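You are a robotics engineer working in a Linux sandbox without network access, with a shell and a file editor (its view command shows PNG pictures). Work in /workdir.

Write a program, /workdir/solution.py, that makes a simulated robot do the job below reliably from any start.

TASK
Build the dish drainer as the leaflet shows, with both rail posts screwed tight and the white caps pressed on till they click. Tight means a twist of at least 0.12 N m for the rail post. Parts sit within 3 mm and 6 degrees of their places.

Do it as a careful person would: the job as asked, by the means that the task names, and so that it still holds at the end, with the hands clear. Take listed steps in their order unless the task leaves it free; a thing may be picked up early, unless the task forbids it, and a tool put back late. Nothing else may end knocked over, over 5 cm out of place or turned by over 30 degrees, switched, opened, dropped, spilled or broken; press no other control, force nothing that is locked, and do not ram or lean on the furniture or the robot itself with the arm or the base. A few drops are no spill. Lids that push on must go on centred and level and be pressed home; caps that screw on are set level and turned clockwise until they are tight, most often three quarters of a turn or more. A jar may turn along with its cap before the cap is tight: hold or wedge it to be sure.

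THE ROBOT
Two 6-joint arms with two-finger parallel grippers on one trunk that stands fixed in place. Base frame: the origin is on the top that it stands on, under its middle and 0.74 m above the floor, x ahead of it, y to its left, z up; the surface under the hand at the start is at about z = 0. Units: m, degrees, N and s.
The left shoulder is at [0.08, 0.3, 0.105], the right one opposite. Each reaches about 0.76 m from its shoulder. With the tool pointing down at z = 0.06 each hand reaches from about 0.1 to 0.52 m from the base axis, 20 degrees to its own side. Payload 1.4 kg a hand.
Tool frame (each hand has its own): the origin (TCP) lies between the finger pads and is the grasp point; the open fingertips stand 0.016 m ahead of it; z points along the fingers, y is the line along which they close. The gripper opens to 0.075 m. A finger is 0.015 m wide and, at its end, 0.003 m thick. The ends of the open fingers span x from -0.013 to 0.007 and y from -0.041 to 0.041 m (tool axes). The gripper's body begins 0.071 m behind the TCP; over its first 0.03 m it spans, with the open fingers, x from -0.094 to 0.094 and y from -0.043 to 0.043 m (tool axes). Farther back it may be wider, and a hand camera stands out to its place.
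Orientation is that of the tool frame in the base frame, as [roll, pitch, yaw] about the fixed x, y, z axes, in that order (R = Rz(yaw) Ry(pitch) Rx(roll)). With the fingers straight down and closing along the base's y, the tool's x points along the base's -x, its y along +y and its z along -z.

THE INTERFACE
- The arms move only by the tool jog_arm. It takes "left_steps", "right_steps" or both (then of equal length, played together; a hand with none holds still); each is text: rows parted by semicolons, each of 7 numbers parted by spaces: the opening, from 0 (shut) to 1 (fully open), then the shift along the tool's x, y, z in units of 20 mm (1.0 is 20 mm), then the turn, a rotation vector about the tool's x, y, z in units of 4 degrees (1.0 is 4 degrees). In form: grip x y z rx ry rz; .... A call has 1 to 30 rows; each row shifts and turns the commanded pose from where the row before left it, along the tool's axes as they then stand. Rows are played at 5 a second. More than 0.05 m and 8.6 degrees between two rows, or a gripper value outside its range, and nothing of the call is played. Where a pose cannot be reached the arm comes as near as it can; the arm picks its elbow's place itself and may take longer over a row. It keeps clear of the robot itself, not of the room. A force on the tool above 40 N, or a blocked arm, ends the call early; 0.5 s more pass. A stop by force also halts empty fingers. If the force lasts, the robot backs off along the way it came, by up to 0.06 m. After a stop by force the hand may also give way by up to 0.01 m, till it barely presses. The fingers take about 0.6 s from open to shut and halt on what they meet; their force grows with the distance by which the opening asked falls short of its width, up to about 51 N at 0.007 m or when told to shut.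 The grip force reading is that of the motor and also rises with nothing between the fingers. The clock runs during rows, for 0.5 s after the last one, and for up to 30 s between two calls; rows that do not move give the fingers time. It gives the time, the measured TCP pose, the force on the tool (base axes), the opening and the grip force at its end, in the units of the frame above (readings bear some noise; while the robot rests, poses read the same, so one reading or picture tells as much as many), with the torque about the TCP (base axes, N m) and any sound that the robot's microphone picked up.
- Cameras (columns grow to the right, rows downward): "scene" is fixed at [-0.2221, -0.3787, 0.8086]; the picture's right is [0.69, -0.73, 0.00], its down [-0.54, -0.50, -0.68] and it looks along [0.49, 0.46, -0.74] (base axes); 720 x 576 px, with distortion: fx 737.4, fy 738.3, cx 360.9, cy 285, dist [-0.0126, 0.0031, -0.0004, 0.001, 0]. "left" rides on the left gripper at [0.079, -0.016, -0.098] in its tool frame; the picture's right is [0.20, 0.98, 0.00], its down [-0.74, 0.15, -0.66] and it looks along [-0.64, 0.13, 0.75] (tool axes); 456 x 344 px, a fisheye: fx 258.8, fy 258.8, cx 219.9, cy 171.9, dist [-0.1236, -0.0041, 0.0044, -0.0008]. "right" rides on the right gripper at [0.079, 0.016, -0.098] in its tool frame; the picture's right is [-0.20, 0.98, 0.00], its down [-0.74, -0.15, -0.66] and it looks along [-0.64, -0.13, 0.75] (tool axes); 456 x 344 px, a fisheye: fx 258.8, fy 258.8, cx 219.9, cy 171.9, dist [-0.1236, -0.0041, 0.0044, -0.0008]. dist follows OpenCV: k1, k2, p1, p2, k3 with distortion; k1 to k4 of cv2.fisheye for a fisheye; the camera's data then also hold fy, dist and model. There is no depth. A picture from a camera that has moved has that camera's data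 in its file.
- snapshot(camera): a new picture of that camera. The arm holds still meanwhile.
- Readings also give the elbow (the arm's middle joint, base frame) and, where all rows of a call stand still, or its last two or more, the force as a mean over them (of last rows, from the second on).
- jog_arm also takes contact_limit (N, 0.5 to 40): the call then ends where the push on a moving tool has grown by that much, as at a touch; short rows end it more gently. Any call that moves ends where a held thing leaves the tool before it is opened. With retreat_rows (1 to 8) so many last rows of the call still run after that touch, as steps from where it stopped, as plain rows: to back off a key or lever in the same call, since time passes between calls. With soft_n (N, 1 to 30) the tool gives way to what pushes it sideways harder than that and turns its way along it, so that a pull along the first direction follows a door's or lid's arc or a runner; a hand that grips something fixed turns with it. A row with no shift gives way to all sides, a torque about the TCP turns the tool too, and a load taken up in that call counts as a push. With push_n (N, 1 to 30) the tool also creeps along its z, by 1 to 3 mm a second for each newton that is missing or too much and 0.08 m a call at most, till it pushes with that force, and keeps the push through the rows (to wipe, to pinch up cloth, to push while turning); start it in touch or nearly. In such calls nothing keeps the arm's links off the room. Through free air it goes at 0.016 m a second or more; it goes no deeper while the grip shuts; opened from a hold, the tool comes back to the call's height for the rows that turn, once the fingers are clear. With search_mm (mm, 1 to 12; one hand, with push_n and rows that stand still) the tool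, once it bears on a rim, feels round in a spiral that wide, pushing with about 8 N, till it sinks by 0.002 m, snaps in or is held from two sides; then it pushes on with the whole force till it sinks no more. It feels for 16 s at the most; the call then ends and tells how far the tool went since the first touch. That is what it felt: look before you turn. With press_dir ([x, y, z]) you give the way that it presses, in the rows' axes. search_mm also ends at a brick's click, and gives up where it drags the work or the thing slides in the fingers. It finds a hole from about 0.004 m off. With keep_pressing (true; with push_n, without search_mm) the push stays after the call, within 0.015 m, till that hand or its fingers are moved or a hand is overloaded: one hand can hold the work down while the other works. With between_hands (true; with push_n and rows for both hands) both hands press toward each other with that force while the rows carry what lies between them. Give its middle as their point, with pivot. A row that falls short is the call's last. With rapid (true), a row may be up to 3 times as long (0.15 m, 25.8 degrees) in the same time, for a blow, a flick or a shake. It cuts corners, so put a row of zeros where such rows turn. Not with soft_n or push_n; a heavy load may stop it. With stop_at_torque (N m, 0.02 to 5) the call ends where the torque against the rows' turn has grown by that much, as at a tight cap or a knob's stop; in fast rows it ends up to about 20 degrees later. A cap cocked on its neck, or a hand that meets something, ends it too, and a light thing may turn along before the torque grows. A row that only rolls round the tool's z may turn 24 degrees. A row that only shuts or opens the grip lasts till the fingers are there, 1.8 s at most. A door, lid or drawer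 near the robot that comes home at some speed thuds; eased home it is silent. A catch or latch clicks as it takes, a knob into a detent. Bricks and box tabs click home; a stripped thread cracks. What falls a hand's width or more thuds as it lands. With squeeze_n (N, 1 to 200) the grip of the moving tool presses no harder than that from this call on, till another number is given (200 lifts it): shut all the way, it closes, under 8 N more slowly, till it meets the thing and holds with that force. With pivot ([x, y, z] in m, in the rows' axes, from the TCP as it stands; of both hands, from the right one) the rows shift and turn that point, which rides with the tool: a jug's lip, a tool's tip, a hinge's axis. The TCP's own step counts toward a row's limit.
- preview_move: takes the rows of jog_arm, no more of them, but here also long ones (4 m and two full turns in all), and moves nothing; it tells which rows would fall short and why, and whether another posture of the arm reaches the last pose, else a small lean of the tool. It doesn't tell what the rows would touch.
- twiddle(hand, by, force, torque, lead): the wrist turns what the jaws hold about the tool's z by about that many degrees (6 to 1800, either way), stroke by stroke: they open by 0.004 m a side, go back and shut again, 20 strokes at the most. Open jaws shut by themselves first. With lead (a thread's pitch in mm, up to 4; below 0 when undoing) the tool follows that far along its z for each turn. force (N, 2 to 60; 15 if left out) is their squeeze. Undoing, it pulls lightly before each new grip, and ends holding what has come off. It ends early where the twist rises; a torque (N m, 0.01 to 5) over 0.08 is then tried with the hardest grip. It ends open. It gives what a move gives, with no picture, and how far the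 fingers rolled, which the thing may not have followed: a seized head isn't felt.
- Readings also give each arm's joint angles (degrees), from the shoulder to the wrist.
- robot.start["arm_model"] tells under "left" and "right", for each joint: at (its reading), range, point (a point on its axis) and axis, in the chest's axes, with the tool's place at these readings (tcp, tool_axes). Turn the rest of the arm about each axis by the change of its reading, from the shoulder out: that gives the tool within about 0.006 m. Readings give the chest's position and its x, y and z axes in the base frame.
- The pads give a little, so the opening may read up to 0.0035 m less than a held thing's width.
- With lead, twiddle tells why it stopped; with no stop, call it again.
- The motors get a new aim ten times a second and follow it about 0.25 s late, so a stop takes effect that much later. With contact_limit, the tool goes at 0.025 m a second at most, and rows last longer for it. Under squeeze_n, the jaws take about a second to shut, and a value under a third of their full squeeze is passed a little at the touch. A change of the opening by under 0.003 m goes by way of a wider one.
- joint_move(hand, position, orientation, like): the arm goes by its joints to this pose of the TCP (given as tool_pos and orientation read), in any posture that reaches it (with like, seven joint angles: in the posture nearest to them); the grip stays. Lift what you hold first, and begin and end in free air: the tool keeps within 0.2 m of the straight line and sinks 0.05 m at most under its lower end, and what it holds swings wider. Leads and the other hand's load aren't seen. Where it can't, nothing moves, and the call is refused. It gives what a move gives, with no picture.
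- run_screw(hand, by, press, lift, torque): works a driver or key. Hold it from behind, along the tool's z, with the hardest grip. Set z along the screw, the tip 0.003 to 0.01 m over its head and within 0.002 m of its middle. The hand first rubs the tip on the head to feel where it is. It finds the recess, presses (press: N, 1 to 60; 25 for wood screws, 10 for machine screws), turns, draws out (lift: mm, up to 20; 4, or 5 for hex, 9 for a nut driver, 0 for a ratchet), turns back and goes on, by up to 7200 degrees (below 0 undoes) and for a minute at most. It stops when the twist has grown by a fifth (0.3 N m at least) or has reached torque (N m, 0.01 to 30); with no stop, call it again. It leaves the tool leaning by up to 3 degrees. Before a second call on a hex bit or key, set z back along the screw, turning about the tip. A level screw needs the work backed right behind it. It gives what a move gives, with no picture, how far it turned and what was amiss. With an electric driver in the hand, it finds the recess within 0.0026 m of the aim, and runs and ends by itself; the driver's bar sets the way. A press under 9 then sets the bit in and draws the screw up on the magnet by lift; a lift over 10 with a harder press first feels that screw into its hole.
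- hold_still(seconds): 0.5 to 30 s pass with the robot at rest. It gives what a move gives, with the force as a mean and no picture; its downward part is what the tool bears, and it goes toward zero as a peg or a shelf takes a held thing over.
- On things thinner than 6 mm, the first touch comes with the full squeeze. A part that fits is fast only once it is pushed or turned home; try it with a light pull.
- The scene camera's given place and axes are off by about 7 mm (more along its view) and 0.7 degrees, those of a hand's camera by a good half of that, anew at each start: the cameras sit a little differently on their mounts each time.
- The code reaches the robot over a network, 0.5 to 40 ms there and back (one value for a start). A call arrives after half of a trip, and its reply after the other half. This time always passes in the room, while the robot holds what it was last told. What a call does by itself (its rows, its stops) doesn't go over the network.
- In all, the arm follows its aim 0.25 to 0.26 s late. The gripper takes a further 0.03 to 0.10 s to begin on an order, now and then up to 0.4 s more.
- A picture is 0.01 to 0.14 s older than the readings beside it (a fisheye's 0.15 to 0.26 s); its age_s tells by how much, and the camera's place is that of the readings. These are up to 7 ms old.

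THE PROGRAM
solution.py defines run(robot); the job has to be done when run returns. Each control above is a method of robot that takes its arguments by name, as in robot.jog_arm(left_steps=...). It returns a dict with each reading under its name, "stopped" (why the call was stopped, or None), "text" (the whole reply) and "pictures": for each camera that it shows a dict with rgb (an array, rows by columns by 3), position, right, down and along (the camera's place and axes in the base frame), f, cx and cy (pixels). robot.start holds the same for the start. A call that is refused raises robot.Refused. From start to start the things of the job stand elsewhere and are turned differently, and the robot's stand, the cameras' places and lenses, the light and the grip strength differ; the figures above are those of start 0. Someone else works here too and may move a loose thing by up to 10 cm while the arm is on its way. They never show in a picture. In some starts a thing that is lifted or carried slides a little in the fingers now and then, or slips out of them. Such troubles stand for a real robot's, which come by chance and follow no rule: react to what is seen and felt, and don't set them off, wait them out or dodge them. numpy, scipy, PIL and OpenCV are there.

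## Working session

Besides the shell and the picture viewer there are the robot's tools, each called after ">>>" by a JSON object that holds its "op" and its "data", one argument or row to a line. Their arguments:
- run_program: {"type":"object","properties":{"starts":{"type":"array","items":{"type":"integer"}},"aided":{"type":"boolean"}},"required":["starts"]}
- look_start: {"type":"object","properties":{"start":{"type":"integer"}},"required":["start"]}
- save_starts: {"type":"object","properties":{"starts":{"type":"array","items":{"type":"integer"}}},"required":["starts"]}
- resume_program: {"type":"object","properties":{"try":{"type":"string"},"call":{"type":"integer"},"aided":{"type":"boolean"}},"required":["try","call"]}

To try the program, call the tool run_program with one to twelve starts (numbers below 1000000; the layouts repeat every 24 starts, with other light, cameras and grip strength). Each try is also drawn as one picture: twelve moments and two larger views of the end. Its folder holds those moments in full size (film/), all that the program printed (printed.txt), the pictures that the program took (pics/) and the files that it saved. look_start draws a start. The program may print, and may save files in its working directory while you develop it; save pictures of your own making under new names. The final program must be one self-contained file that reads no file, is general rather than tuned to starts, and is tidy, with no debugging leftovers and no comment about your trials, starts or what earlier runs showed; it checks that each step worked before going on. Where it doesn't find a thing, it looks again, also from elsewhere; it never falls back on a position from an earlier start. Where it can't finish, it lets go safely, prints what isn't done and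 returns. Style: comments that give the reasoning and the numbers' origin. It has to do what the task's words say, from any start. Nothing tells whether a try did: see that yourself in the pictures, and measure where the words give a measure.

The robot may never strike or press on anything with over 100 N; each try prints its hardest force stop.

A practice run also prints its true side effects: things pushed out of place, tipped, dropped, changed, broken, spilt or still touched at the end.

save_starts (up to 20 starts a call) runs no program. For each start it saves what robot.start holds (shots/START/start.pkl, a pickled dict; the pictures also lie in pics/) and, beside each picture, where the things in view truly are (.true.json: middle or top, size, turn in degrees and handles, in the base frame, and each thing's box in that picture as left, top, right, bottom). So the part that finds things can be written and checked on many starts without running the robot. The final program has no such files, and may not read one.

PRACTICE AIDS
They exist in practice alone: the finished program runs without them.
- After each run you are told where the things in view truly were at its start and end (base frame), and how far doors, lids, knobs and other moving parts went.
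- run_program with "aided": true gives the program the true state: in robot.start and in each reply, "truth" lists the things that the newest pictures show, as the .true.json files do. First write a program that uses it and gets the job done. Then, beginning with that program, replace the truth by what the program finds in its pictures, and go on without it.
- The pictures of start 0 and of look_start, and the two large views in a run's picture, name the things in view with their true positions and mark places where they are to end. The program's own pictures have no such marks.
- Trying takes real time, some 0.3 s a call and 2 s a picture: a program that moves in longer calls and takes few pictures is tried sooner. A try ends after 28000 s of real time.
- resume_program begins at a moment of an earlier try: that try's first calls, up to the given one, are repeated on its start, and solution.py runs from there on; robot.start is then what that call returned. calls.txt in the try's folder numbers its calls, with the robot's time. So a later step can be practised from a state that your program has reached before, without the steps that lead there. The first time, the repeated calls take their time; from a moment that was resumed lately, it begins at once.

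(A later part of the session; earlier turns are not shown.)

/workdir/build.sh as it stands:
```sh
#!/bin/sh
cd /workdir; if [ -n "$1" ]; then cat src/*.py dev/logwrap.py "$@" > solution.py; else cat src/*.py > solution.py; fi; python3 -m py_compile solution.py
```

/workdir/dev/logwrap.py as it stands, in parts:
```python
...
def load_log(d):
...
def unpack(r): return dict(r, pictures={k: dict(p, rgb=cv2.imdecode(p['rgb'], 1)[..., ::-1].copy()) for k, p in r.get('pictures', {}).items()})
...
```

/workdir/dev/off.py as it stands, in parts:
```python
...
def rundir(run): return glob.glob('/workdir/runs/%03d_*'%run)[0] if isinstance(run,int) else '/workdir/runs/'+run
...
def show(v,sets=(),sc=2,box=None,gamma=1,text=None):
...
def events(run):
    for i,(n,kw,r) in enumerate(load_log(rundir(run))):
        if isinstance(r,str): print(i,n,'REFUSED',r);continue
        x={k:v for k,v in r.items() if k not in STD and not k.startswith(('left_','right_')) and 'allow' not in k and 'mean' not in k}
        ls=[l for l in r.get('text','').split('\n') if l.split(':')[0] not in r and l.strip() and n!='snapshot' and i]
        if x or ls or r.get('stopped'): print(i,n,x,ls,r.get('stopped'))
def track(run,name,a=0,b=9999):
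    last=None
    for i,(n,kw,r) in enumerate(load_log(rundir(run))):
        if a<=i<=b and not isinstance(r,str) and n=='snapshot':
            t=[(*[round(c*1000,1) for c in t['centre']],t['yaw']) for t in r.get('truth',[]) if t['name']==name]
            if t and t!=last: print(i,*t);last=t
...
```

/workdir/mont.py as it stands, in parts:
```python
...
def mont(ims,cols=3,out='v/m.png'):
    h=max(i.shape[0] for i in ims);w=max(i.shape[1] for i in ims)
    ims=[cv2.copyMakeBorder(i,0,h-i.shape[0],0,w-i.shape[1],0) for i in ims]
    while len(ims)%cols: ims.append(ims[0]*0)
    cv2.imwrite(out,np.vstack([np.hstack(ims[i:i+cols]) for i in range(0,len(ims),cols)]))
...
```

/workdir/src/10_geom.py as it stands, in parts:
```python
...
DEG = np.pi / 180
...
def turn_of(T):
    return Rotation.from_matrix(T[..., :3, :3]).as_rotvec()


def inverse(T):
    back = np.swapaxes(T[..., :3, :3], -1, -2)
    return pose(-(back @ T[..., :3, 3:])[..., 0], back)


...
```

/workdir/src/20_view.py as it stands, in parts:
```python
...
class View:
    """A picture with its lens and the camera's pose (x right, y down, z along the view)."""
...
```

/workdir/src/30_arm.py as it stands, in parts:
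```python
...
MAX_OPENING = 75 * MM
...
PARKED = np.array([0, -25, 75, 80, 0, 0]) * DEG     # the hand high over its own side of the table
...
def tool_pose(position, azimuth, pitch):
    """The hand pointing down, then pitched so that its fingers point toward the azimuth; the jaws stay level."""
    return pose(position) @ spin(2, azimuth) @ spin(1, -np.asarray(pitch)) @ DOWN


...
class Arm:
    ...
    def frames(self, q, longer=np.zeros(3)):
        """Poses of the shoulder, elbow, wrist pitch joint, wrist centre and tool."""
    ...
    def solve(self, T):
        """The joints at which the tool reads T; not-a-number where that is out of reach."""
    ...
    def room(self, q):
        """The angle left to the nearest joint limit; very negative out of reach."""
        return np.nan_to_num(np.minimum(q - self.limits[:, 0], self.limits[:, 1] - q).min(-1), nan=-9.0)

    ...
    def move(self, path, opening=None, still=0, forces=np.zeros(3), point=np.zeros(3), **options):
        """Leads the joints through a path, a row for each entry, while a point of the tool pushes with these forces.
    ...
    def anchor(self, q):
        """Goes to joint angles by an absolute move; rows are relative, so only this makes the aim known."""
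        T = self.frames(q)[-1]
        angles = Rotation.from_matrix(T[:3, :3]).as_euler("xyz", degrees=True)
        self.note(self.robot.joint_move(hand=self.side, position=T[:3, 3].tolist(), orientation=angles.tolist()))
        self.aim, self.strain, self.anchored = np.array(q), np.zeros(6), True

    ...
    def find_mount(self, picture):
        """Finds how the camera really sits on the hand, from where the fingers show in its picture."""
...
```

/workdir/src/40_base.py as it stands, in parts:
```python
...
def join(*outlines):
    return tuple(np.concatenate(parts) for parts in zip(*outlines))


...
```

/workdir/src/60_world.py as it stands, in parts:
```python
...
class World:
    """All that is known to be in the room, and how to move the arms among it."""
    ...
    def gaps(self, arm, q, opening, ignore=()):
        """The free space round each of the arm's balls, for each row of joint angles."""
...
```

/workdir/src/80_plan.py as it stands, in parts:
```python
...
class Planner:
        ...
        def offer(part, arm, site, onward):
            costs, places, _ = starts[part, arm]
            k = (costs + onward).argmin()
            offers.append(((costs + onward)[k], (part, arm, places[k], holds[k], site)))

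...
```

```bash
cd /workdir && tail -22 runs/020_start0/out.txt | cut -c1-170; for s in 9 13; do echo == $s; grep -v -e guess -e 'holder' -e turned runs/020_start$s/out.txt | cut -c1-150 | awk '!/ base [0-9u]| seated/ || NR<0' | head -90; done
```

```text
[250]   base 175 175 2.36 [-1.01 -0.7 ] -0.02
[250]   seated 0.89 [-0.67  0.24 -0.36] [0.01 0.17]
[252]   turned [0.06, -0.02, 0.37] [-4.  -6.4 -0.5] [-5.43  2.28 -4.56] None
[254]   base 44 44 6.10 [-0.15  0.73] -0.10
[254]   seated 0.92 [-0.01  0.03  0.33] [0.31 0.07]
[254] cloth rail right pitch 34.00 cost 4.69 [237.37 110.34   8.02] to [432.31  96.49 151.  ] t 506.20
[257]   part 0.82 [238.46 114.13   8.15] [ 0.01 -0.02]
[257]   moved [1.04 3.79 0.08]
Traceback (most recent call last):
  File "solution.py", line 1702, in fill
    if not fitter.take(part, arm, place, hold):
           ~~~~~~~~~~~^^^^^^^^^^^^^^^^^^^^^^^^
  File "solution.py", line 1509, in take
    arm.move(arm.joints_for(pose((rises - lowest - 4 * MM) * EZ) @ tool))
    ~~~~~~~~^^^^^^^^^^^^^^^^^^^^^^^^^^^^^^^^^^^^^^^^^^^^^^^^^^^^^^^^^^^^^
  File "solution.py", line 448, in move
    return self.jog(self.rows(aims + aims[-1:] * still, opening), **options)
           ~~~~~~~~^^^^^^^^^^^^^^^^^^^^^^^^^^^^^^^^^^^^^^^^^^^^^^^^^^^^^^^^^
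  File "solution.py", line 427, in jog
    raise Setback(f"the {self.side} arm was held up ({reply['stopped'] or 'out of reach'})")
<run_path>.Setback: the right arm was held up (stopped in row 6 (right hand): the force on the tool passed its limit at 40 N (the readings are from after the stop); the c
real 805 cpu 17
== 9
[45] leaflet [0.48 0.11 0.  ] -1.66 0.76
[45] rail post right pitch 66.00 cost 5.69 [ 339.99 -161.9    79.5 ] to [436.49 244.17  85.5 ] t 100.50
[47]   part 0.51 [ 342.43 -160.98   80.23] [ 0.03 -0.01]
[47]   moved [2.45 0.92 0.73]
[48]   at [ 0.24 -0.   -0.51]
[49]   gripped 20.80 53.60
[51]     end [-3.72  0.09 11.77] [11.79  0.14] [0.09 0.44 1.1 ]
[51]   offer side -1 (-4, 0) 0.01
[52]   held 0.87 [0.89 1.02 0.3 ] [ 0.    0.26 -0.6 ]
[53]     end [-2.23  1.   -4.72] [11.59  0.16] [1.02 0.8  4.5 ]
[54]     end [ 0.72  3.77 -3.05] [12.4  -0.38] [-6.71  2.51  1.5 ]
[55]     end [ 2.67  1.1  -7.63] [0.3  0.67] [ 5.1  -2.33  6.9 ]
[57]     end [-7.9   0.13 11.34] [11.87  0.08] [-0.76  0.52  2.3 ]
[57]   offer side -1 (-7, 0) 0.01
[58]   held 0.88 [ 0.19 -0.68 -0.14] [-0.   -0.31  0.45]
[59]     end [-5.55 -0.48 -4.58] [11.47  0.83] [ 1.09 -0.94  4.3 ]
[60]     end [ 1.82 -2.23 -7.84] [11.69  0.99] [-6.9   1.31  1.5 ]
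[61]     end [  4.66  -3.8  -13.64] [-0.34  1.08] [14.27 -5.09  6.2 ]
[62]   started [-4.4  -5.14 -1.12] [-5.5 -8.4  4.4]
[63]   stroke right 10 74.00
[170] rail post right pitch 34.00 cost 1.72 [ 409.93 -164.77   79.48] to [424.53  44.53  85.5 ] t 336.40
[173]   part 0.91 [ 413.36 -162.83   79.52] [ 0.03 -0.01]
[173]   moved [3.45 1.89 0.04]
[174]   at [-3.47 -2.47 -4.54]
[175]   gripped 20.80 54.10
[177]     end [-5.3  -1.05  9.77] [12.1   0.51] [0.17 1.05 1.9 ]
[177]   offer side -1 (-4, 0) 0.01
[178]   held 0.80 [ 2.15 -0.08 -0.75] [-0.   -0.21 -0.29]
[179]     end [-13.15  -2.29  -0.47] [13.42 -0.11] [-0.85  1.5   8.8 ]
[180]     end [-2.11  0.89 -0.4 ] [13.11 -0.63] [-5.46  0.82  3.9 ]
[181]     end [ 1.08  0.93 -8.79] [ 0.37 -0.05] [3.95 0.4  8.9 ]
[182]   started [ 0.62 -4.22  4.09] [-2.7 -5.   5. ]
[183]   stroke right 14 34.00
[265] cloth rail right pitch 42.00 cost 1.79 [155.2   99.14   8.01] to [420.58 111.78 151.  ] t 531.40
[268]   part 0.00 [145.2   89.14   8.01] [-0. -0.]
[268] NO PART
real 819 cpu 18
== 13
[47] leaflet [0.42 0.09 0.  ] 1.34 0.39
[47] rail post right pitch 26.00 cost 1.18 [ 274.64 -222.44   79.49] to [241.04 133.25  85.5 ] t 114.80
[49]   part 0.48 [ 278.89 -221.12   79.5 ] [-0.03  0.02]
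[49]   moved [4.19 1.51 0.01]
[50]   at [0.94 0.33 0.92]
[51]   gripped 20.50 57.20
[53]     end [-5.49  2.66 15.31] [12.14 -0.42] [-0.04  0.61  1.6 ]
[53]   offer side -1 (-4, 0) 0.02
[54]   held 0.77 [-4.78  1.26 -0.7 ] [ 0.   -0.16 -0.65]
[55]     end [-2.44 -0.25 -5.3 ] [11.76  0.1 ] [-4.95  1.41  2.2 ]
[56]     end [-0.61  0.04 -5.78] [12.17 -0.17] [-5.89  1.5   3.2 ]
[57]     end [ 2.57 -0.64 -9.26] [ 0.32 -0.12] [0.52 0.43 3.9 ]
[59]     end [-9.01 -1.85 13.93] [12.14  0.11] [-5.45  0.48  2.6 ]
[59]   offer side -1 (-7, 0) 0.01
[60]   held 0.80 [-0.11  1.2   0.13] [-0.    0.22 -0.52]
[61]     end [-5.67 -1.49 -0.83] [11.82 -0.24] [-4.92  0.4   4.2 ]
[62]     end [ 1.04 -0.42 -3.14] [11.84 -0.16] [-6.2  -0.72  2.4 ]
[63]     end [ 4.7  -2.19 -9.  ] [-0.63 -0.11] [-4.27  1.16  6.3 ]
[64]   started [-3.85 -6.13  2.66] [-2.  -8.3  1.7]
[65]   stroke right 17 42.00
[132] rail post right pitch 18.00 cost 1.02 [ 353.87 -230.22   79.54] to [239.07 -83.08  85.5 ] t 314.40
[135]   part 0.64 [ 347.55 -230.66   79.54] [-0.02 -0.  ]
[135]   moved [-6.32 -0.45  0.  ]
[136]   at [-2.58 -1.91  0.96]
[137]   gripped 20.80 57.20
[139]     end [-5.06 -3.45 14.82] [12.19  0.08] [-2.76  1.24  2.8 ]
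[139]   offer side -1 (-4, 0) 0.01
[140]   held 0.83 [ 3.12  1.5  -0.66] [-0.   -0.11 -0.86]
[141]     end [ 0.65 -0.34 -0.05] [11.8 -0.2] [-0.12  0.39  5.2 ]
[142]     end [ 5.28 -2.58 -0.81] [11.6   0.03] [-4.49  0.05  5.  ]
[143]     end [ 3.94 -1.48 -1.82] [ 0.41 -0.18] [ 4.34  1.73 11.9 ]
[145]     end [-7.68 -3.93 15.46] [12.16  0.02] [-2.5  -0.72  1.4 ]
[145]   offer side -1 (-7, 0) 0.02
[146]   held 0.89 [0.07 0.61 0.11] [-0.    0.17 -0.42]
[147]     end [-3.81 -1.77 -1.06] [11.9 -0.4] [-1.63  1.11  4.2 ]
[148]     end [ 1.92 -2.68 -1.68] [12.1  -0.32] [-5.07  0.99  3.2 ]
[149]     end [-2.67 -0.74 -8.61] [ 0.82 -0.51] [0.81 2.5  9.2 ]
[150]   started [0.79 0.06 4.79] [-0.4 -2.6  3. ]
[151]   stroke right 19 18.00
[213] cloth rail right pitch 26.00 cost 1.29 [ 68.49 152.96   7.98] to [225.29  18.25 151.  ] t 505.20
Traceback (most recent call last):
  File "solution.py", line 1496, in take
    self.world.go(arm, arm.joints_for(shift(z=clear_above(part, planned)) @ planned), grip_width(kind) + PLAY)
    ~~~~~~~~~~~~~^^^^^^^^^^^^^^^^^^^^^^^^^^^^^^^^^^^^^^^^^^^^^^^^^^^^^^^^^^^^^^^^^^^^^^^^^^^^^^^^^^^^^^^^^^^^^
  File "solution.py", line 967, in go
    arm.move(self.paced(arm, *join(self.route(arm, path[-1]), (path[::-1], gaps[::-1]))), still=2)
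    ~~~~~~~~^^^^^^^^^^^^^^^^^^^^^^^^^^^^^^^^^^^^^^^^^^^^^^^^^^^^^^^^^^^^^^^^^^^^^^^^^^^^^^^^^^^^^^
  File "solution.py", line 448, in move
    return self.jog(self.rows(aims + aims[-1:] * still, opening), **options)
           ~~~~~~~~^^^^^^^^^^^^^^^^^^^^^^^^^^^^^^^^^^^^^^^^^^^^^^^^^^^^^^^^^
  File "solution.py", line 427, in jog
    raise Setback(f"the {self.side} arm was held up ({reply['stopped'] or 'out of reach'})")
<run_path>.Setback: the right arm was held up (out of reach)
real 711 cpu 19
```

```bash
cd /workdir && for s in 8; do echo == $s; grep -v -e guess -e 'holder' -e turned -e moved -e 'offer side' -e gripped runs/020_start$s/out.txt | cut -c1-130 ; done
```

```text
== 8
[47] leaflet [0.47 0.19 0.  ] -0.58 0.69
[47] cutlery cup right pitch 26.00 cost 0.97 [102.15 -73.91  50.01] to [370.96  51.65  60.  ] t 102.60
[49]   part 0.67 [103.84 -74.23  49.91] [-0.01  0.01]
[50]   at [ 0.3  -1.06  0.63]
[53]     end [-2.84  0.52 11.76] [ 5.69 -0.17] [-0.8 -0.1  1.4]
[54]   base 187 191 18.00 [ 0.05 -1.03] -0.17
[54]   held 0.80 [-0.05  0.97 -0.2 ] [ 0.   -0.19  0.02]
[55]     end [-0.91 -0.32 -5.52] [ 5.31 -0.03] [-5.18  0.25  1.1 ]
[56]     end [ -0.41  -0.16 -11.98] [5.92 0.01] [-9.08  0.45  2.1 ]
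[57]     end [  0.24  -2.56 -17.48] [-0.02  0.3 ] [0.64 0.48 6.9 ]
[58]   pressed 8.00 [-2.65  1.54 -0.93] [ 0.1  -0.06] [ 0.2 -1.7 11.2] None
[59]   eased [-1.13  1.76  0.55] [-0.16 -0.12] [-0.5 -1.1  5.2]
[61]   base 172 175 5.53 [-1.19  1.87] 0.21
[61]   seated 0.67 [-0.18  0.13  0.6 ] [0.17 0.13]
[61] plate peg left pitch 58.00 cost 4.49 [274.01 445.81  53.57] to [356.18 149.71  57.5 ] t 90.00
[65]   part 0.34 [282.98 452.72  53.67] [-0.    0.05]
[65] plate peg left pitch 18.00 cost 0.88 [317.3  463.22  53.58] to [356.18 149.71  57.5 ] t 142.30
[67]   part 0.74 [317.1  458.67  53.59] [ 0.05 -0.03]
[68]   at [-0.15 -0.88 -0.28]
[71]     end [-4.64  2.54 12.71] [11.97 -0.45] [-0.03 -0.14  1.4 ]
[72]   base 131 138 6.69 [-0.31 -1.47] -0.09
[72]   held 0.86 [ 2.64  0.19 -0.02] [-0.   -0.09 -0.15]
[73]     end [-3.58 -0.64  0.16] [11.85  0.16] [-0.05  0.67  9.1 ]
[74]     end [ 0.09 -1.58 -3.2 ] [12.25  0.19] [-4.96 -0.86  3.8 ]
[75]     end [  0.32  -0.62 -17.07] [-0.22  0.21] [ 2.86 -0.51  1.6 ]
[76]   pressed 5 [0.56 1.32 1.14] [-0.36  0.16] [ 2.3 -1.1  7.3] None
[77]   eased [ 0.09 -0.48  1.02] [-0.09  0.01] [-3.3  2.7  0.8]
[78]   pulled 3.19 [ 0.7  0.  -2. ]
[81]   base 128 137 1.00 [0.6  0.38] 0.15
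[81]   seated 0.82 [-0.1  -0.04 -0.01] [0.12 0.2 ]
[81] plate peg left pitch 18.00 cost 1.12 [259.61 498.39  53.61] to [356.99 188.63  57.5 ] t 166.00
[84]   part 0.89 [255.   494.53  53.64] [ 0.06 -0.01]
[85]   at [-0.42 -1.36  0.08]
[88]     end [-4.28  1.27 13.08] [11.82  0.07] [ 0.37 -0.92  1.6 ]
[89]   base 129 129 6.74 [ 0.32 -0.98] -0.13
[89]   held 0.91 [1.77 1.41 0.27] [ 0.    0.03 -0.89]
[90]     end [-2.14 -0.16 -5.35] [11.37  0.2 ] [0.59 0.62 3.3 ]
[91]     end [ 0.91 -1.89 -7.33] [11.92  0.65] [-5.18 -2.67  3.4 ]
[92]     end [ -0.51  -0.16 -19.02] [-0.01  0.28] [1.7 0.9 3.5]
[93]   pressed 8 [ 0.49  0.58 -1.53] [-0.08 -0.04] [ 0.  -1.2 12.4] None
[94]   eased [ 0.43 -1.55 -0.83] [-0.25  0.1 ] [1.1 0.4 6.9]
[95]   pulled 4.31 [-0.9  0.7 -2.9]
[98]   base 124 124 1.05 [0.72 0.73] 0.12
[98]   seated 0.87 [-0.06 -0.   -0.66] [0.3  0.12]
[98] plate peg left pitch 18.00 cost 1.14 [358.09 474.31  53.59] to [358.52 228.37  57.5 ] t 194.30
[101]   part 0.66 [358.55 475.36  53.6 ] [ 0.07 -0.03]
[102]   at [-1.43 -0.45 -0.2 ]
[105]     end [-4.71 -1.11 12.69] [11.87 -0.29] [0.26 0.33 1.6 ]
[106]   base 97 97 3.55 [-0.06 -0.47] -0.10
[106]   held 0.86 [ 0.66 -2.17 -0.54] [ 0.   -0.36  1.43]
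[107]     end [-4.9   0.09 -0.42] [11.57  0.02] [ 3.73 -0.06  4.6 ]
[108]     end [-1.22  0.67 -3.66] [12.17  0.04] [-6.23 -0.13 -0.3 ]
[109]     end [ -2.14  -0.41 -16.66] [ 0.55 -0.26] [4.31 0.2  2.2 ]
[110]   pressed 11 [-2.92  0.6  -1.54] [-0.27 -0.07] [ 2.4 -0.4  9.5] None
[111]   eased [-1.64  0.16 -0.64] [-0.26  0.03] [-3.6  0.6  0.1]
[112]   pulled 3.51 [-0.3 -0.3 -2.6]
[115]   base 98 98 0.45 [-0.52 -0.56] -0.12
[115]   seated 0.79 [-0.08 -0.05 -0.39] [ 0.07 -0.12]
[115] plate peg left pitch 26.00 cost 1.20 [298.39 512.    53.65] to [358.79 267.28  57.5 ] t 220.80
[118]   part 0.82 [298.5  512.38  53.69] [ 0.08 -0.03]
[119]   at [-1.06 -0.3  -0.72]
[122]     end [-4.88 -1.92 12.39] [11.86  0.29] [-0.02  0.2   3.3 ]
[123]   base 71 72 2.44 [ 0.06 -0.11] -0.05
[123]   held 0.86 [-3.53  0.43  0.44] [ 0.    0.18 -0.39]
[124]     end [-7.16  1.42 -5.02] [12.47 -0.2 ] [ 1.09 -0.67  4.6 ]
[125]     end [ 2.13 -1.24 -5.93] [11.29 -0.04] [-6.7  -0.41  2.1 ]
[126]     end [  0.84   1.73 -20.45] [ 0.08 -0.29] [4.83 0.08 0.3 ]
[127]   pressed 14 [-0.93  3.38 -7.04] [-0.16 -0.46] [ 1.4 -0.7 12.7] None
[128]   eased [ 1.38  2.01 -5.36] [-0.24 -0.09] [-2.2  0.1 -2.1]
[129]   pulled 4.52 [ 0.4 -0.8 -2.7]
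[132]   base 76 78 1.57 [0.36 1.38] 0.16
[132]   seated 0.71 [-0.09  0.03 -0.07] [ 0.02 -0.02]
[132] glass peg left pitch 26.00 cost 0.99 [351.72 -67.86  73.57] to [356.76 108.6   77.5 ] t 246.70
[135]   part 0.72 [351.52 -69.62  73.58] [0.08 0.06]
[136]   at [-1.17 -0.43 -2.98]
[139]     end [-4.13  1.57 12.48] [11.98 -0.08] [1.15 0.52 2.  ]
[140]   base 43 47 0.83 [-0.32 -0.03] 0.05
[140]   held 0.89 [1.19 1.49 0.51] [-0.    0.12 -0.62]
[141]     end [-2.41 -0.24 -6.12] [11.71  0.15] [-0.27  0.29  1.7 ]
[142]     end [-0.82 -1.19 -7.21] [12.48  0.43] [-4.76 -0.46  3.8 ]
[143]     end [ -0.45   0.35 -18.98] [0.19 0.21] [2.01 0.77 4.  ]
[144]   pressed 13.97 [-0.38  1.17 -2.59] [-0.06 -0.22] [-1.2  0.8 18.1] None
[145]   eased [ 0.55 -1.77 -0.29] [-0.27  0.31] [-4.4  3.2 -0.1]
[146]   pulled 2.91 [-4.5  1.9 -2.1]
[149]   base 47 49 1.75 [ 0.01 -1.45] -0.12
[149]   seated 0.80 [-0.05  0.01 -0.19] [0.29 0.17]
[149] glass peg left pitch 34.00 cost 1.77 [400.68 -75.71  73.56] to [281.38 108.26  77.5 ] t 274.20
[152]   part 0.87 [400.82 -75.51  73.54] [0.04 0.05]
[153]   at [-0.61  0.66 -0.5 ]
[156]     end [-3.92 -2.67 11.46] [11.85 -0.14] [ 3.88 -0.21  2.2 ]
[157]   base 86 89 7.13 [0.29 0.54] 0.05
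[157]   held 0.68 [-3.91  0.32  0.6 ] [ 0.    0.27 -0.09]
[158]     end [-6.99 -2.16 -4.83] [12.46 -0.11] [ 0.34 -0.37  4.8 ]
[159]     end [ 1.6  -1.45 -4.96] [11.29 -0.07] [-6.15  0.3   2.8 ]
[160]     end [  0.8    1.07 -20.08] [ 0.18 -0.68] [4.68 0.39 1.5 ]
[161]   pressed 11.22 [ 0.53  1.54 -6.68] [-0.44 -0.3 ] [ 1.  -0.7 10.9] None
[162]   eased [ 1.44 -0.19 -5.1 ] [-0.33 -0.17] [-3.3  0.7 -1.6]
[163]   pulled 4.00 [ 0.8  1.  -3.4]
[166]   base 84 87 0.68 [-1.1  -0.11] -0.06
[166]   seated 0.82 [-0.07 -0.04  0.24] [ 0.18 -0.  ]
[166] glass peg left pitch 42.00 cost 4.34 [449.65 -81.16  73.56] to [279.56  43.71  77.5 ] t 300.00
[169]   part 0.85 [450.8  -80.93  73.48] [0.04 0.05]
[170]   at [-2.89  1.53 -2.73]
[173]     end [-3.9  -1.38 11.47] [11.76  0.14] [3.69 0.29 2.6 ]
[174]   base 16 16 0.95 [ 0.14 -0.23] -0.01
[174]   held 0.86 [1.21 1.72 0.79] [ 0.    0.27 -0.71]
[175]     end [-4.84 -0.69  0.3 ] [11.56  0.14] [ 3.21 -1.25  6.1 ]
[176]     end [ 3.73 -0.22 -0.5 ] [11.29 -0.09] [-5.46 -0.29  2.  ]
[177]     end [  4.92   0.73 -12.39] [-0.76 -0.38] [5.33 0.72 2.2 ]
[178]   pressed 8.82 [ 4.   -1.31 -1.97] [-0.22 -0.45] [-1.6 -0.3 13. ] None
[179]   eased [ 4.99 -3.05 -0.36] [-0.36 -0.14] [-1.   2.5 -0.3]
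[180]   pulled 4.21 [-0.2  0.2 -3.5]
[183]   base 18 19 0.36 [0.09 0.28] 0.08
[183]   seated 0.88 [-0.03  0.    0.34] [0.35 0.12]
[183] cap left pitch 18.00 cost 2.92 [177.12  97.84   8.98] to [355.86 107.61 142.  ] t 325.50
[186]   part 0.77 [174.87  97.21   8.99] [0.01 0.01]
[187]   floor -0.06 [ 0.03 -0.04 -0.06] [-0.1  2.9 11.8]
[188]   at [-0.32  0.4   0.1 ]
[191]     end [-4.38 -0.96 10.22] [-11.76  -0.26] [-0.89 -1.23  1.2 ]
[192]   base 32 33 10.03 [-0.02  1.19] 0.04
[192]   held 0.68 [ 2.02  0.42 -0.11] [-0.    0.03 -2.1 ]
[193]     end [-0.94 -0.09  1.22] [-13.4   -0.01] [3.62 0.18 4.6 ]
[194]     end [ 9.58 -0.74 -1.8 ] [-13.51   0.16] [-4.44 -1.14 -1.7 ]
[195]     end [ 3.58 -0.36 -9.83] [-0.91 -0.11] [-0.12 -0.77  5.4 ]
[196]   pressed 19.34 [ 2.98 -1.5  -1.66] [-0.32 -0.13] [-2.5 -0.5 22. ] None
[197]   eased [ 4.03 -2.46  2.55] [-0.62  0.36] [-3.   1.7  2.2]
[199]   base 42 48 1.21 [ 0.71 -0.58] -0.04
[199]   seated 0.31 [-0.2  -0.2   7.16] [-0.07 -0.11]
[199] cap left pitch 34.00 cost 4.03 [56.23 89.89  8.99] to [281.55 109.3  142.  ] t 349.40
[202]   part 0.74 [54.13 88.07  9.01] [0.01 0.01]
[203]   floor 0.35 [0.25 0.36 0.35] [ 1.6  4.3 11. ]
[204]   at [1.66 0.33 0.94]
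[207]     end [-3.95 -0.32 12.83] [-11.88   0.13] [-0.26  0.58  1.2 ]
[208]   base 43 46 3.71 [0.41 0.3 ] 0.09
[208]   held 0.67 [0.01 2.41 0.03] [-0.   -0.   -1.39]
[209]     end [-0.33  0.24 -4.62] [-12.55   0.08] [-2.11 -1.41  1.5 ]
[210]     end [10.25  0.79 -8.85] [-13.23   0.01] [-3.36  0.84  4.9 ]
[211]     end [ -1.64   0.55 -13.58] [0.83 0.17] [-2.98 -0.31  5.9 ]
[212]   pressed 11.92 [ 1.23 -1.86 -3.72] [-0.37 -0.08] [-0.4  0.1 15.1] None
[213]   eased [ 1.85 -3.03 -1.41] [-0.47  0.44] [-1.7  1.5 -1.4]
[215]   base 52 54 2.93 [-0.59 -0.93] -0.20
[215]   seated 0.69 [-0.08 -0.02  0.11] [0.01 0.04]
[215] cap left pitch 18.00 cost 3.43 [ 99.41 175.64   8.99] to [280.19  43.79 142.  ] t 376.10
[218]   part 0.60 [ 98.64 175.12   8.99] [-0.  0.]
Traceback (most recent call last):
  File "solution.py", line 1702, in fill
    if not fitter.take(part, arm, place, hold):
           ~~~~~~~~~~~^^^^^^^^^^^^^^^^^^^^^^^^
  File "solution.py", line 1509, in take
    arm.move(arm.joints_for(pose((rises - lowest - 4 * MM) * EZ) @ tool))
    ~~~~~~~~^^^^^^^^^^^^^^^^^^^^^^^^^^^^^^^^^^^^^^^^^^^^^^^^^^^^^^^^^^^^^
  File "solution.py", line 448, in move
    return self.jog(self.rows(aims + aims[-1:] * still, opening), **options)
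           ~~~~~~~~^^^^^^^^^^^^^^^^^^^^^^^^^^^^^^^^^^^^^^^^^^^^^^^^^^^^^^^^^
  File "solution.py", line 427, in jog
    raise Setback(f"the {self.side} arm was held up ({reply['stopped'] or 'out of reach'})")
<run_path>.Setback: the left arm was held up (out of reach)
real 577 cpu 18
```

View /workdir/runs/020_start8/film.png

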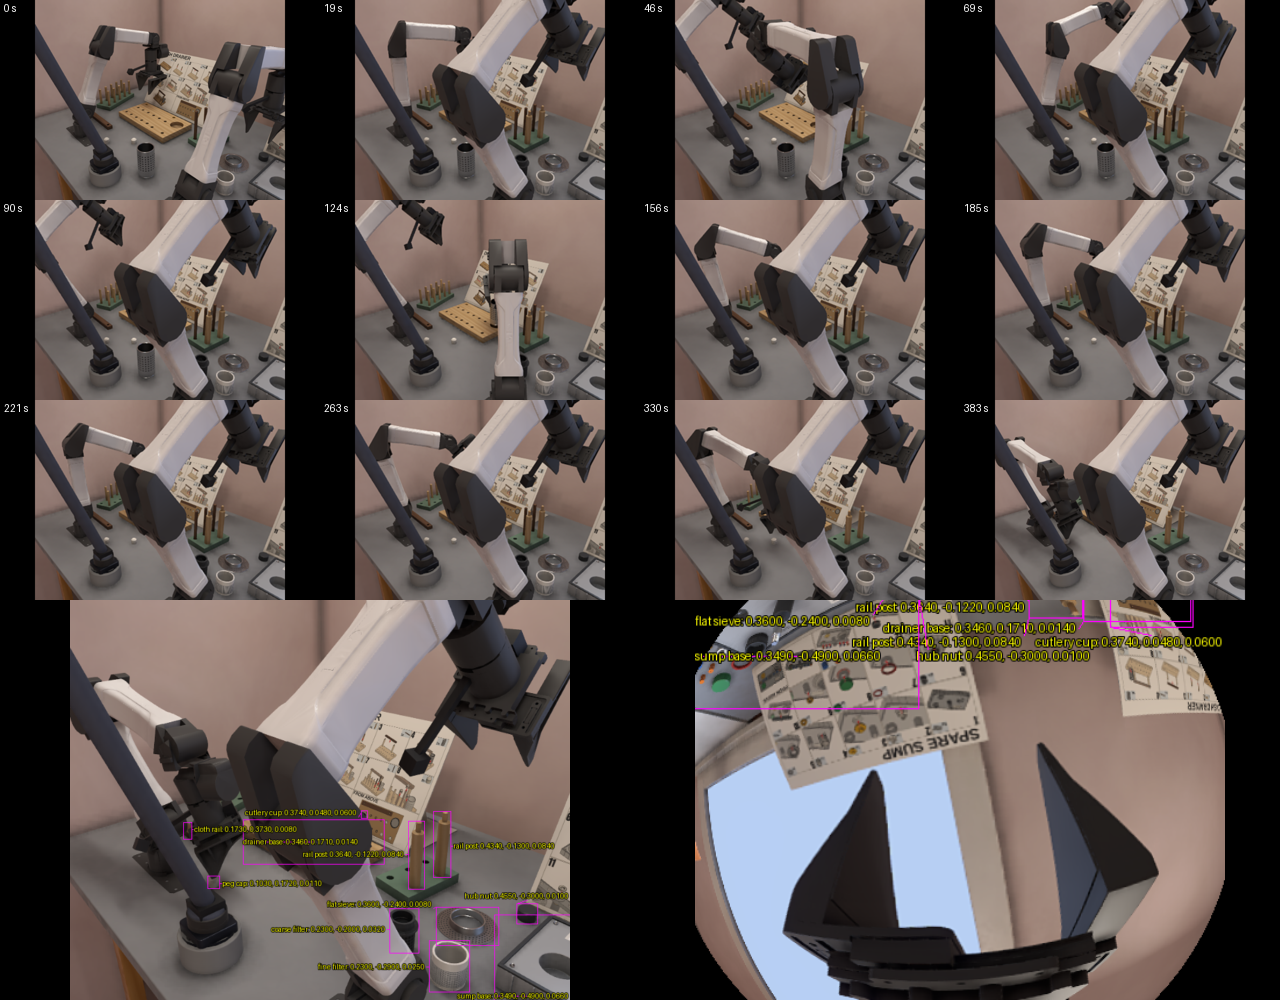

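```bash
cd /workdir && for s in 2 19; do echo == $s; grep -v -e guess -e 'holder' -e turned -e moved -e 'offer side' -e gripped -e '   base' -e eased runs/020_start$s/out.txt | cut -c1-130 | tail -32 | grep -v -e '~~~' -e File; done; cat > /tmp/e.py <<'E'
exec(open('/workdir/dev/off.py').read())
for s in (0,13,8,2,19):
    print('==',s); events('020_start%d'%s)
E
python3 /tmp/e.py | cut -c1-700
```

```text
== 2
[129] glass peg left pitch 26.00 cost 0.97 [ 254.4  -130.74   73.52] to [364.5   48.54  77.5 ] t 238.20
[132]   part 0.62 [ 252.61 -129.28   73.36] [-1.42  3.81]
[133]   at [ 0.81  0.53 -3.05]
[136]     end [-5.13  2.23 10.55] [11.84  0.05] [0.79 0.48 0.6 ]
[137]   held 0.76 [ 1.61 -0.56  0.36] [-0.    0.12  0.31]
[138]     end [-3.79  2.78  0.07] [11.87 -0.11] [-1.62  0.52  5.1 ]
[139]     end [-2.03  2.97 -0.76] [12.36 -0.08] [-4.31  0.13  3.4 ]
[140]     end [-1.43  4.08 -2.06] [ 0.75 -0.38] [2.42 0.81 9.9 ]
[142]     end [-9.46  1.04 12.88] [12.09  0.01] [-4.69 -1.06  2.4 ]
[143]   held 0.84 [ 2.36 -0.74 -0.2 ] [-0.   -0.1   0.43]
[144]     end [-8.    2.21  1.9 ] [12.34  0.05] [-1.97 -1.32  5.7 ]
[145]     end [ 3.    0.64 -2.68] [11.39  0.33] [-5.99 -0.67  4.1 ]
[146]     end [  2.36   2.64 -16.85] [-1.13 -0.26] [ 1.58 -0.34  3.4 ]
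[147]   pressed 11.74 [-5.72 -0.17 -0.24] [-0.08  0.27] [ 2.5 -0.2 13. ] None
[149]   pulled 2.91 [-3.   1.7 -3.1]
[152]   seated 0.78 [-0.15 -0.09  0.16] [0.18 0.04]
[152] glass peg left pitch 26.00 cost 1.47 [ 306.41 -133.15   73.53] to [290.73  50.13  77.5 ] t 275.30
[155]   part 0.62 [ 304.42 -134.67   73.54] [ 1.31 -0.75]
Traceback (most recent call last):
<run_path>.Setback: the left hand cannot reach there
real 433 cpu 16
== 19
[69]     end [-11.72  -0.27  -5.33] [13.22  0.1 ] [ 0.61 -0.67  4.7 ]
[70]     end [21.44  1.8  -3.  ] [ 8.65 -0.13] [-2.99 -0.83 -1.3 ]
[72]     end [-6.39  0.18 15.58] [11.86  0.05] [4.12 0.31 2.  ]
[73]   held 0.80 [-5.58  0.18  0.32] [-0.    0.15  0.03]
[74]     end [-15.21  -0.89  -8.05] [13.56  0.1 ] [0.16 0.12 2.5 ]
[75]     end [20.84  0.69 -5.38] [ 8.72 -0.03] [-4.16  0.42 -1.3 ]
[77]     end [-4.25  1.92 15.96] [11.3  -0.23] [ 3.73 -0.38  1.7 ]
[78]   held 0.65 [1.84 1.5  0.03] [ 0.   -0.37 -0.89]
[79]     end [-10.25   2.37  -6.66] [13.3  -0.87] [0.38 0.15 1.6 ]
[80]     end [21.38  3.34 -5.72] [ 8.63 -0.98] [-4.57  0.51 -2.3 ]
[82]     end [-4.85 -4.14 13.16] [11.7  -0.69] [3.83 0.68 2.5 ]
[83]   held 0.64 [-5.73  0.1   0.12] [ 0.   -0.26 -0.09]
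[84]     end [-12.57  -2.98  -7.71] [13.51 -1.47] [-0.09  0.8   1.5 ]
[85]     end [23.21 -0.64 -5.83] [ 8.55 -1.49] [-3.43 -0.89 -1.7 ]
[87]     end [-9.36 -0.14 14.17] [11.95 -1.25] [ 2.37 -0.87  1.7 ]
[88]   held 0.77 [-1.62  0.98  0.14] [ 0.   -0.2  -0.48]
[89]     end [-16.57  -1.23  -8.29] [13.47 -1.95] [-0.09  0.8   2.  ]
[90]     end [22.11  1.18 -6.97] [ 8.42 -1.94] [-3.97  0.69 -2.4 ]
Traceback (most recent call last):
<run_path>.Setback: DID NOT GO IN
real 239 cpu 12
== 0
258 jog_arm {'stops so far': '1, the hardest at 40 N', 'stopped in row 6 (right hand)': 'the force on the tool passed its limit at 40 N (the readings are from after the stop); the commanded pose is now the measured one'} [] stopped in row 6 (right hand): the force on the tool passed its limit at 40 N (the readings are from after the stop); the commanded pose is now the measured one
== 13
215 jog_arm {'right hand out of reach, approached as far as the arm can': "row 27 (row 27: the arm would meet the robot's body; short by 0.003 m and 1.0 degrees)"} [] None
== 8
195 jog_arm {'heard': 'snap'} [] None
211 jog_arm {'heard': 'snap'} [] None
219 jog_arm {'left hand out of reach, approached as far as the arm can': "row 4 (row 4: the arm would meet the robot's body; short by 0.005 m and 0.0 degrees)"} [] None
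== 2
== 19
```

```bash
cd /workdir && cat > /tmp/e.py <<'E'
exec(open('/workdir/dev/off.py').read())
ims=[]
for run,sel in (('020_start0',[257]),('020_start19',[68,73]),('020_start8',[65,199,218])):
    log=load_log(rundir(run))
    for i in sel:
        n,kw,r=log[i]; ims.append(show(View(list(unpack(r)['pictures'].values())[0]),sc=1.15,text=f"{run} {i} {kw['camera']}",gamma=0.8))
mont(ims,3)
log=load_log(rundir('020_start0'));r=log[258][2];print({k:v for k,v in r.items() if k.startswith('right')});print(log[257][2]['right_tool_pos'] if 'right_tool_pos' in log[257][2] else log[256][2]['right_tool_pos']);print(log[258][1])
track('020_start8','peg cap',190,219)
track('020_start0','cloth rail',250,260)
E
python3 /tmp/e.py | cut -c1-900; grep -v -e guess runs/020_start19/out.txt | cut -c1-130 | sed -n 1,45p
```

```text
{'right_tool_pos': [0.2394, 0.0029, 0.015], 'right_orientation': [177.6, 32.2, -96.0], 'right_ft_force': [-0.7, -1.3, 2.8], 'right_wrist_torque': [0.05, -0.19, -0.05], 'right_gripper_width': 0.0426, 'right_gripper_force': 0.1, 'right_joint angles': [54.2, 7.5, 0.0, 125.2, 19.7, 72.5, -26.1], 'right_elbow': [0.092, -0.256, 0.3671], "right joints allow a turn about the tool's z of": [150.0, -90.0]}
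[0.2368, 0.0004, 0.0413]
{'right_steps': '0.57333 -0.45610 -0.41432 0.06416 0.21425 -0.24881 0.05464;0.57333 0.57668 0.09500 0.56008 -0.02731 0.05247 0.01995;0.57333 0.18221 -0.04522 0.38890 0.04000 -0.07555 -0.02788;0.57333 0.40295 0.09114 0.33377 -0.09849 0.18673 0.06878;0.57333 0.10437 0.02084 0.09397 -0.02409 0.04573 0.01683;0.57333 0.03852 0.01084 0.02599 -0.01211 0.02297 0.00845'}
250 (245.0, 108.0, 8.0, -92.0)
[45] leaflet [0.48 0.21 0.  ] 0.41 0.70
[45]   holder [326.09 358.08] 9.09 [0.74 0.94 0.87 0.86 0.82 0.94 0.84 0.92 0.94 0.92]
[45]   holder [ 448.39 -185.88] 143.54 [0.54 0.38 0.52 0.45 0.46]
[45]   holder [ 448.38 -185.86] 143.55 [0.73 0.63 0.85 0.76 0.88]
[45] cutlery cup right pitch 18.00 cost 0.95 [ 187.22 -145.98   50.  ] to [379.25  -6.06  60.  ] t 99.70
[47]   part 0.83 [ 190.04 -145.69   49.91] [ 0.15 -0.01]
[47]   moved [ 3.05  0.15 -0.08]
[48]   at [-1.27  0.06  0.59]
[49]   gripped 55.00 59.80
[51]     end [-2.3  -0.36 16.44] [5.85 0.09] [-4.48  1.06  1.3 ]
[51]   offer side -1 (-4, 0) 0.02
[52]   base 198 200 4.46 [ 0.1 -0.1] 0.01
[52]   held 0.74 [ 1.91 -0.09 -0.03] [-0.    0.09 -0.4 ]
[53]     end [-0.29  1.39 -3.2 ] [ 5.62 -0.25] [-5.05  1.09  1.  ]
[54]     end [ 1.74  1.38 -8.24] [ 5.74 -0.05] [-7.9   0.66  0.9 ]
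[55]     end [  3.63  -0.63 -18.26] [-0.67  0.13] [1.99 0.19 3.  ]
[56]   pressed 8.00 [-2.51 -2.3   0.09] [-0.26 -0.19] [3.5 3.1 6.8] None
[57]   eased [-2.45 -2.    0.45] [-0.05 -0.13] [-3.9 -4.3 -1.7]
[59]   base 189 193 1.03 [ 0.16 -0.66] -0.07
[59]   seated 0.77 [ 0.02 -0.15  0.41] [0.12 0.05]
[59] plate peg left pitch 42.00 cost 2.13 [241.49 317.25  53.57] to [354.91  88.18  57.5 ] t 80.60
[63]   holder 0.83 [3.38 0.75 0.04]
[63]   part 0.74 [244.76 317.58  53.61] [0.   0.05]
[63]   moved [3.28 0.31 0.04]
[64]   at [-0.62  1.87  1.4 ]
[65]   gripped 10.60 59.60
[67]     end [-5.33 -0.86 14.81] [11.79  0.03] [-0.1 -0.2  2. ]
[67]   offer side 1 (-4, 0) 0.01
[68]   base 84 84 3.16 [1.16 0.05] -0.03
[68]   held 0.76 [-5.58  0.08  0.17] [0.   0.09 0.05]
[69]     end [-11.72  -0.27  -5.33] [13.22  0.1 ] [ 0.61 -0.67  4.7 ]
[70]     end [21.44  1.8  -3.  ] [ 8.65 -0.13] [-2.99 -0.83 -1.3 ]
[72]     end [-6.39  0.18 15.58] [11.86  0.05] [4.12 0.31 2.  ]
[72]   offer side 1 (-7, 0) 0.02
[73]   base 80 80 4.86 [1.13 1.18] 0.40
[73]   held 0.80 [-5.58  0.18  0.32] [-0.    0.15  0.03]
[74]     end [-15.21  -0.89  -8.05] [13.56  0.1 ] [0.16 0.12 2.5 ]
[75]     end [20.84  0.69 -5.38] [ 8.72 -0.03] [-4.16  0.42 -1.3 ]
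[77]     end [-4.25  1.92 15.96] [11.3  -0.23] [ 3.73 -0.38  1.7 ]
[77]   offer side 1 (-5, 2.5) 0.02
[78]   base 68 68 0.97 [ 0.22 -0.05] -0.01
[78]   held 0.65 [1.84 1.5  0.03] [ 0.   -0.37 -0.89]
[79]     end [-10.25   2.37  -6.66] [13.3  -0.87] [0.38 0.15 1.6 ]
[80]     end [21.38  3.34 -5.72] [ 8.63 -0.98] [-4.57  0.51 -2.3 ]
[82]     end [-4.85 -4.14 13.16] [11.7  -0.69] [3.83 0.68 2.5 ]
```

View /workdir/v/m.png

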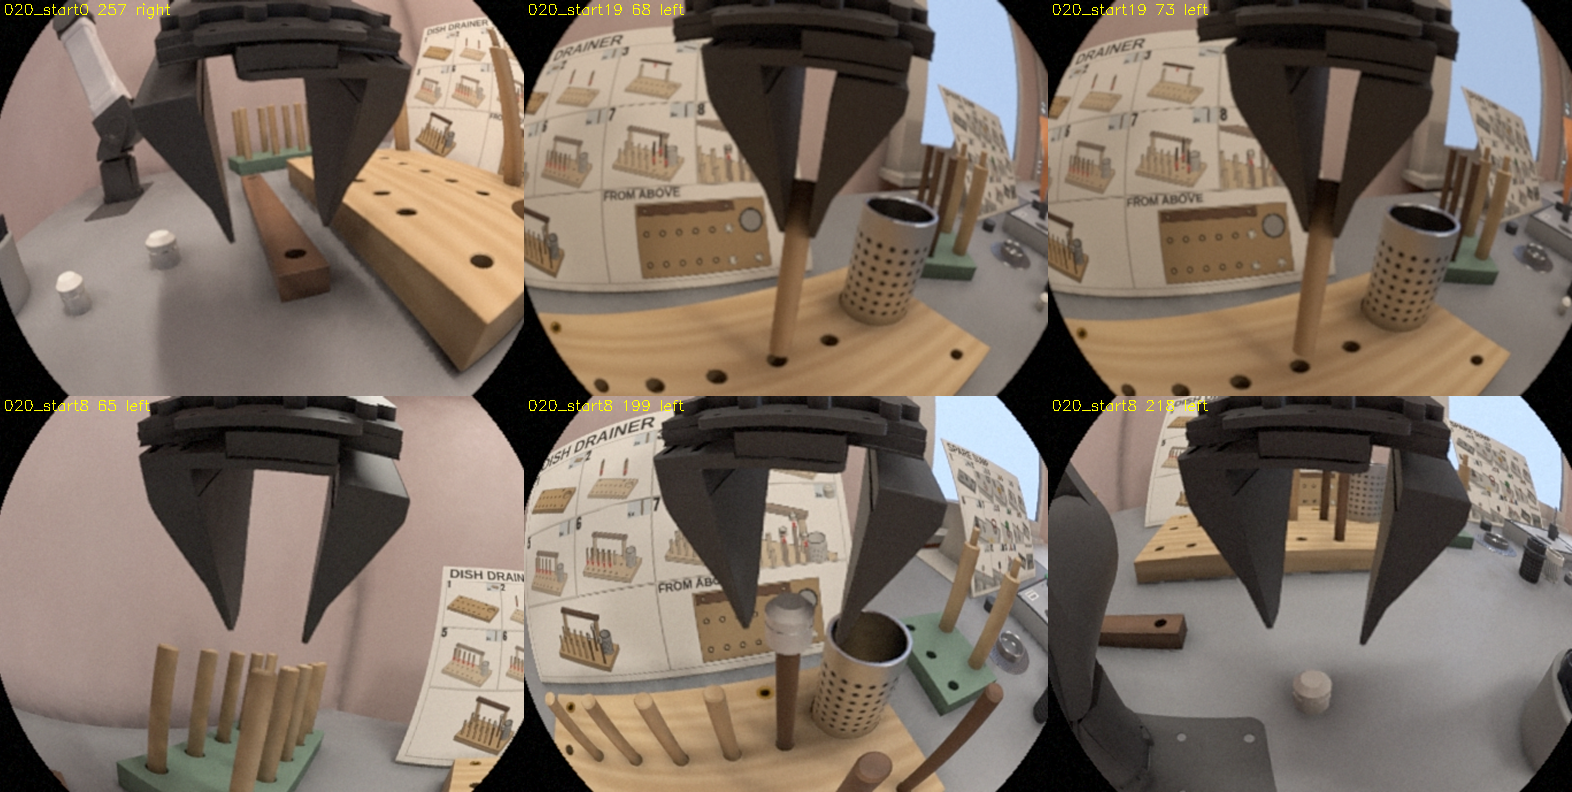

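```bash
cd /workdir
cat > dev/p1.py <<'E'
def main(robot):
    world=World(robot); rng=np.random.default_rng(int(abs(robot.start['left_tool_pos'][0])*1e4)); out=[]
    for arm in world.arms: arm.find_mount(robot.start['pictures'][arm.side]); arm.move(np.linspace(arm.q, PARKED, 11)[1:]); arm.anchor(PARKED)
    world.unseen=[]
    for arm in world.arms:
        n=60000
        p=rng.uniform([-.15,-.45,.01],[.3,.45,.2],(n,3)); p[::2,2]=rng.uniform(.01,.06,n//2)
        T=tool_pose(p,rng.uniform(-np.pi,np.pi,n),rng.uniform(-35,70,n)*DEG); q=arm.solve(T); q=q[arm.room(q)>3*DEG]
        g=world.gaps(arm,q,0.04,[world.table]).min(1); gt=world.gaps(arm,q,0.04).min(1)
        q=q[(g>-0.025)&(g<0.035)&(gt>=np.minimum(g,-0.003))][:450]; print(arm.side,len(q))
        for x in q:
            st=inverse(arm.frames(PARKED)[-1])@arm.frames(x)[-1]
            row=' '.join('%.5f'%v for v in np.r_[0.04/MAX_OPENING,st[:3,3]/0.02,turn_of(st)/(4*DEG)])
            try: r=robot.r.preview_move(**{arm.side+'_steps':row})['text']
            except robot.Refused as e: r='REF '+str(e)
            out.append((arm.side,x,r))
    pickle.dump(out,open('prev.pkl','wb'))
E
./build.sh dev/p1.py
```

```text
(no output)
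```

>>> {"op": "run_program", "data": {
  "starts": [0,1],
  "aided": true
}}

```text
start 0: the program ran to its end; ended at 14 s after 904 calls; force stops 0; side effects: none; picture: runs/021_start0/film.png
truly, at the start (base frame, m): drainer base middle [0.385, 0.076, 0.014], turned -91.0 degrees; plate peg middle [0.253, 0.38, 0.054], turned -83.0 degrees; plate peg middle [0.298, 0.385, 0.054], turned -83.0 degrees; plate peg middle [0.343, 0.391, 0.054], turned -83.0 degrees; plate peg middle [0.387, 0.397, 0.054], turned -83.0 degrees; plate peg middle [0.432, 0.403, 0.054], turned -83.0 degrees; plate peg middle [0.26, 0.326, 0.054], turned -83.0 degrees; plate peg middle [0.305, 0.332, 0.054], turned -83.0 degrees; plate peg middle [0.349, 0.338, 0.054], turned -83.0 degrees; plate peg middle [0.394, 0.343, 0.054], turned -83.0 degrees; plate peg middle [0.439, 0.349, 0.054], turned -83.0 degrees; glass peg middle [0.34, -0.137, 0.074], turned -110.0 degrees; glass peg middle [0.387, -0.154, 0.074], turned -110.0 degrees; glass peg middle [0.434, -0.171, 0.074], turned -110.0 degrees; cloth rail middle [0.245, 0.108, 0.008], turned -92.0 degrees; cutlery cup middle [0.045, -0.093, 0.05], turned 99.0 degrees
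truly, at the end (base frame, m): drainer base middle [0.385, 0.076, 0.014], turned -91.0 degrees; plate peg middle [0.253, 0.38, 0.054], turned -83.0 degrees; plate peg middle [0.298, 0.385, 0.054], turned -83.0 degrees; plate peg middle [0.343, 0.391, 0.054], turned -83.0 degrees; plate peg middle [0.387, 0.397, 0.054], turned -83.0 degrees; plate peg middle [0.432, 0.403, 0.054], turned -83.0 degrees; plate peg middle [0.26, 0.326, 0.054], turned -83.0 degrees; plate peg middle [0.305, 0.332, 0.054], turned -83.0 degrees; plate peg middle [0.349, 0.338, 0.054], turned -83.0 degrees; plate peg middle [0.394, 0.343, 0.054], turned -83.0 degrees; plate peg middle [0.439, 0.349, 0.054], turned -83.0 degrees; glass peg middle [0.34, -0.137, 0.074], turned -110.0 degrees; glass peg middle [0.387, -0.154, 0.074], turned -110.0 degrees; glass peg middle [0.434, -0.171, 0.074], turned -110.0 degrees; cloth rail middle [0.245, 0.108, 0.008], turned -92.0 degrees; cutlery cup middle [0.045, -0.093, 0.05], turned 99.0 degrees

start 1: the program ran to its end; ended at 18 s after 904 calls; force stops 0; side effects: none; picture: runs/021_start1/film.png
truly, at the start (base frame, m): drainer base middle [0.372, 0.199, 0.014], turned -85.0 degrees; plate peg middle [0.248, 0.473, 0.054], turned -89.0 degrees; plate peg middle [0.293, 0.474, 0.054], turned -89.0 degrees; plate peg middle [0.338, 0.475, 0.054], turned -89.0 degrees; plate peg middle [0.383, 0.476, 0.054], turned -89.0 degrees; plate peg middle [0.428, 0.477, 0.054], turned -89.0 degrees; plate peg middle [0.249, 0.419, 0.054], turned -89.0 degrees; plate peg middle [0.294, 0.42, 0.054], turned -89.0 degrees; plate peg middle [0.339, 0.421, 0.054], turned -89.0 degrees; plate peg middle [0.384, 0.422,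 0.054], turned -89.0 degrees; plate peg middle [0.429, 0.423, 0.054], turned -89.0 degrees; glass peg middle [0.325, -0.023, 0.074], turned -88.0 degrees; glass peg middle [0.375, -0.021, 0.074], turned -88.0 degrees; glass peg middle [0.424, -0.019, 0.074], turned -88.0 degrees; cloth rail middle [0.202, 0.26, 0.008], turned -77.0 degrees; cutlery cup middle [0.206, -0.058, 0.05], turned -136.0 degrees
truly, at the end (base frame, m): drainer base middle [0.372, 0.199, 0.014], turned -85.0 degrees; plate peg middle [0.248, 0.473, 0.054], turned -89.0 degrees; plate peg middle [0.293, 0.474, 0.054], turned -89.0 degrees; plate peg middle [0.338, 0.475, 0.054], turned -89.0 degrees; plate peg middle [0.383, 0.476, 0.054], turned -89.0 degrees; plate peg middle [0.428, 0.477, 0.054], turned -89.0 degrees; plate peg middle [0.249, 0.419, 0.054], turned -89.0 degrees; plate peg middle [0.294, 0.42, 0.054], turned -89.0 degrees; plate peg middle [0.339, 0.421, 0.054], turned -89.0 degrees; plate peg middle [0.384, 0.422, 0.054], turned -89.0 degrees; plate peg middle [0.429, 0.423, 0.054], turned -89.0 degrees; glass peg middle [0.325, -0.023, 0.074], turned -88.0 degrees; glass peg middle [0.375, -0.021, 0.074], turned -88.0 degrees; glass peg middle [0.424, -0.019, 0.074], turned -88.0 degrees; cloth rail middle [0.202, 0.26, 0.008], turned -77.0 degrees; cutlery cup middle [0.206, -0.058, 0.05], turned -136.0 degrees
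```

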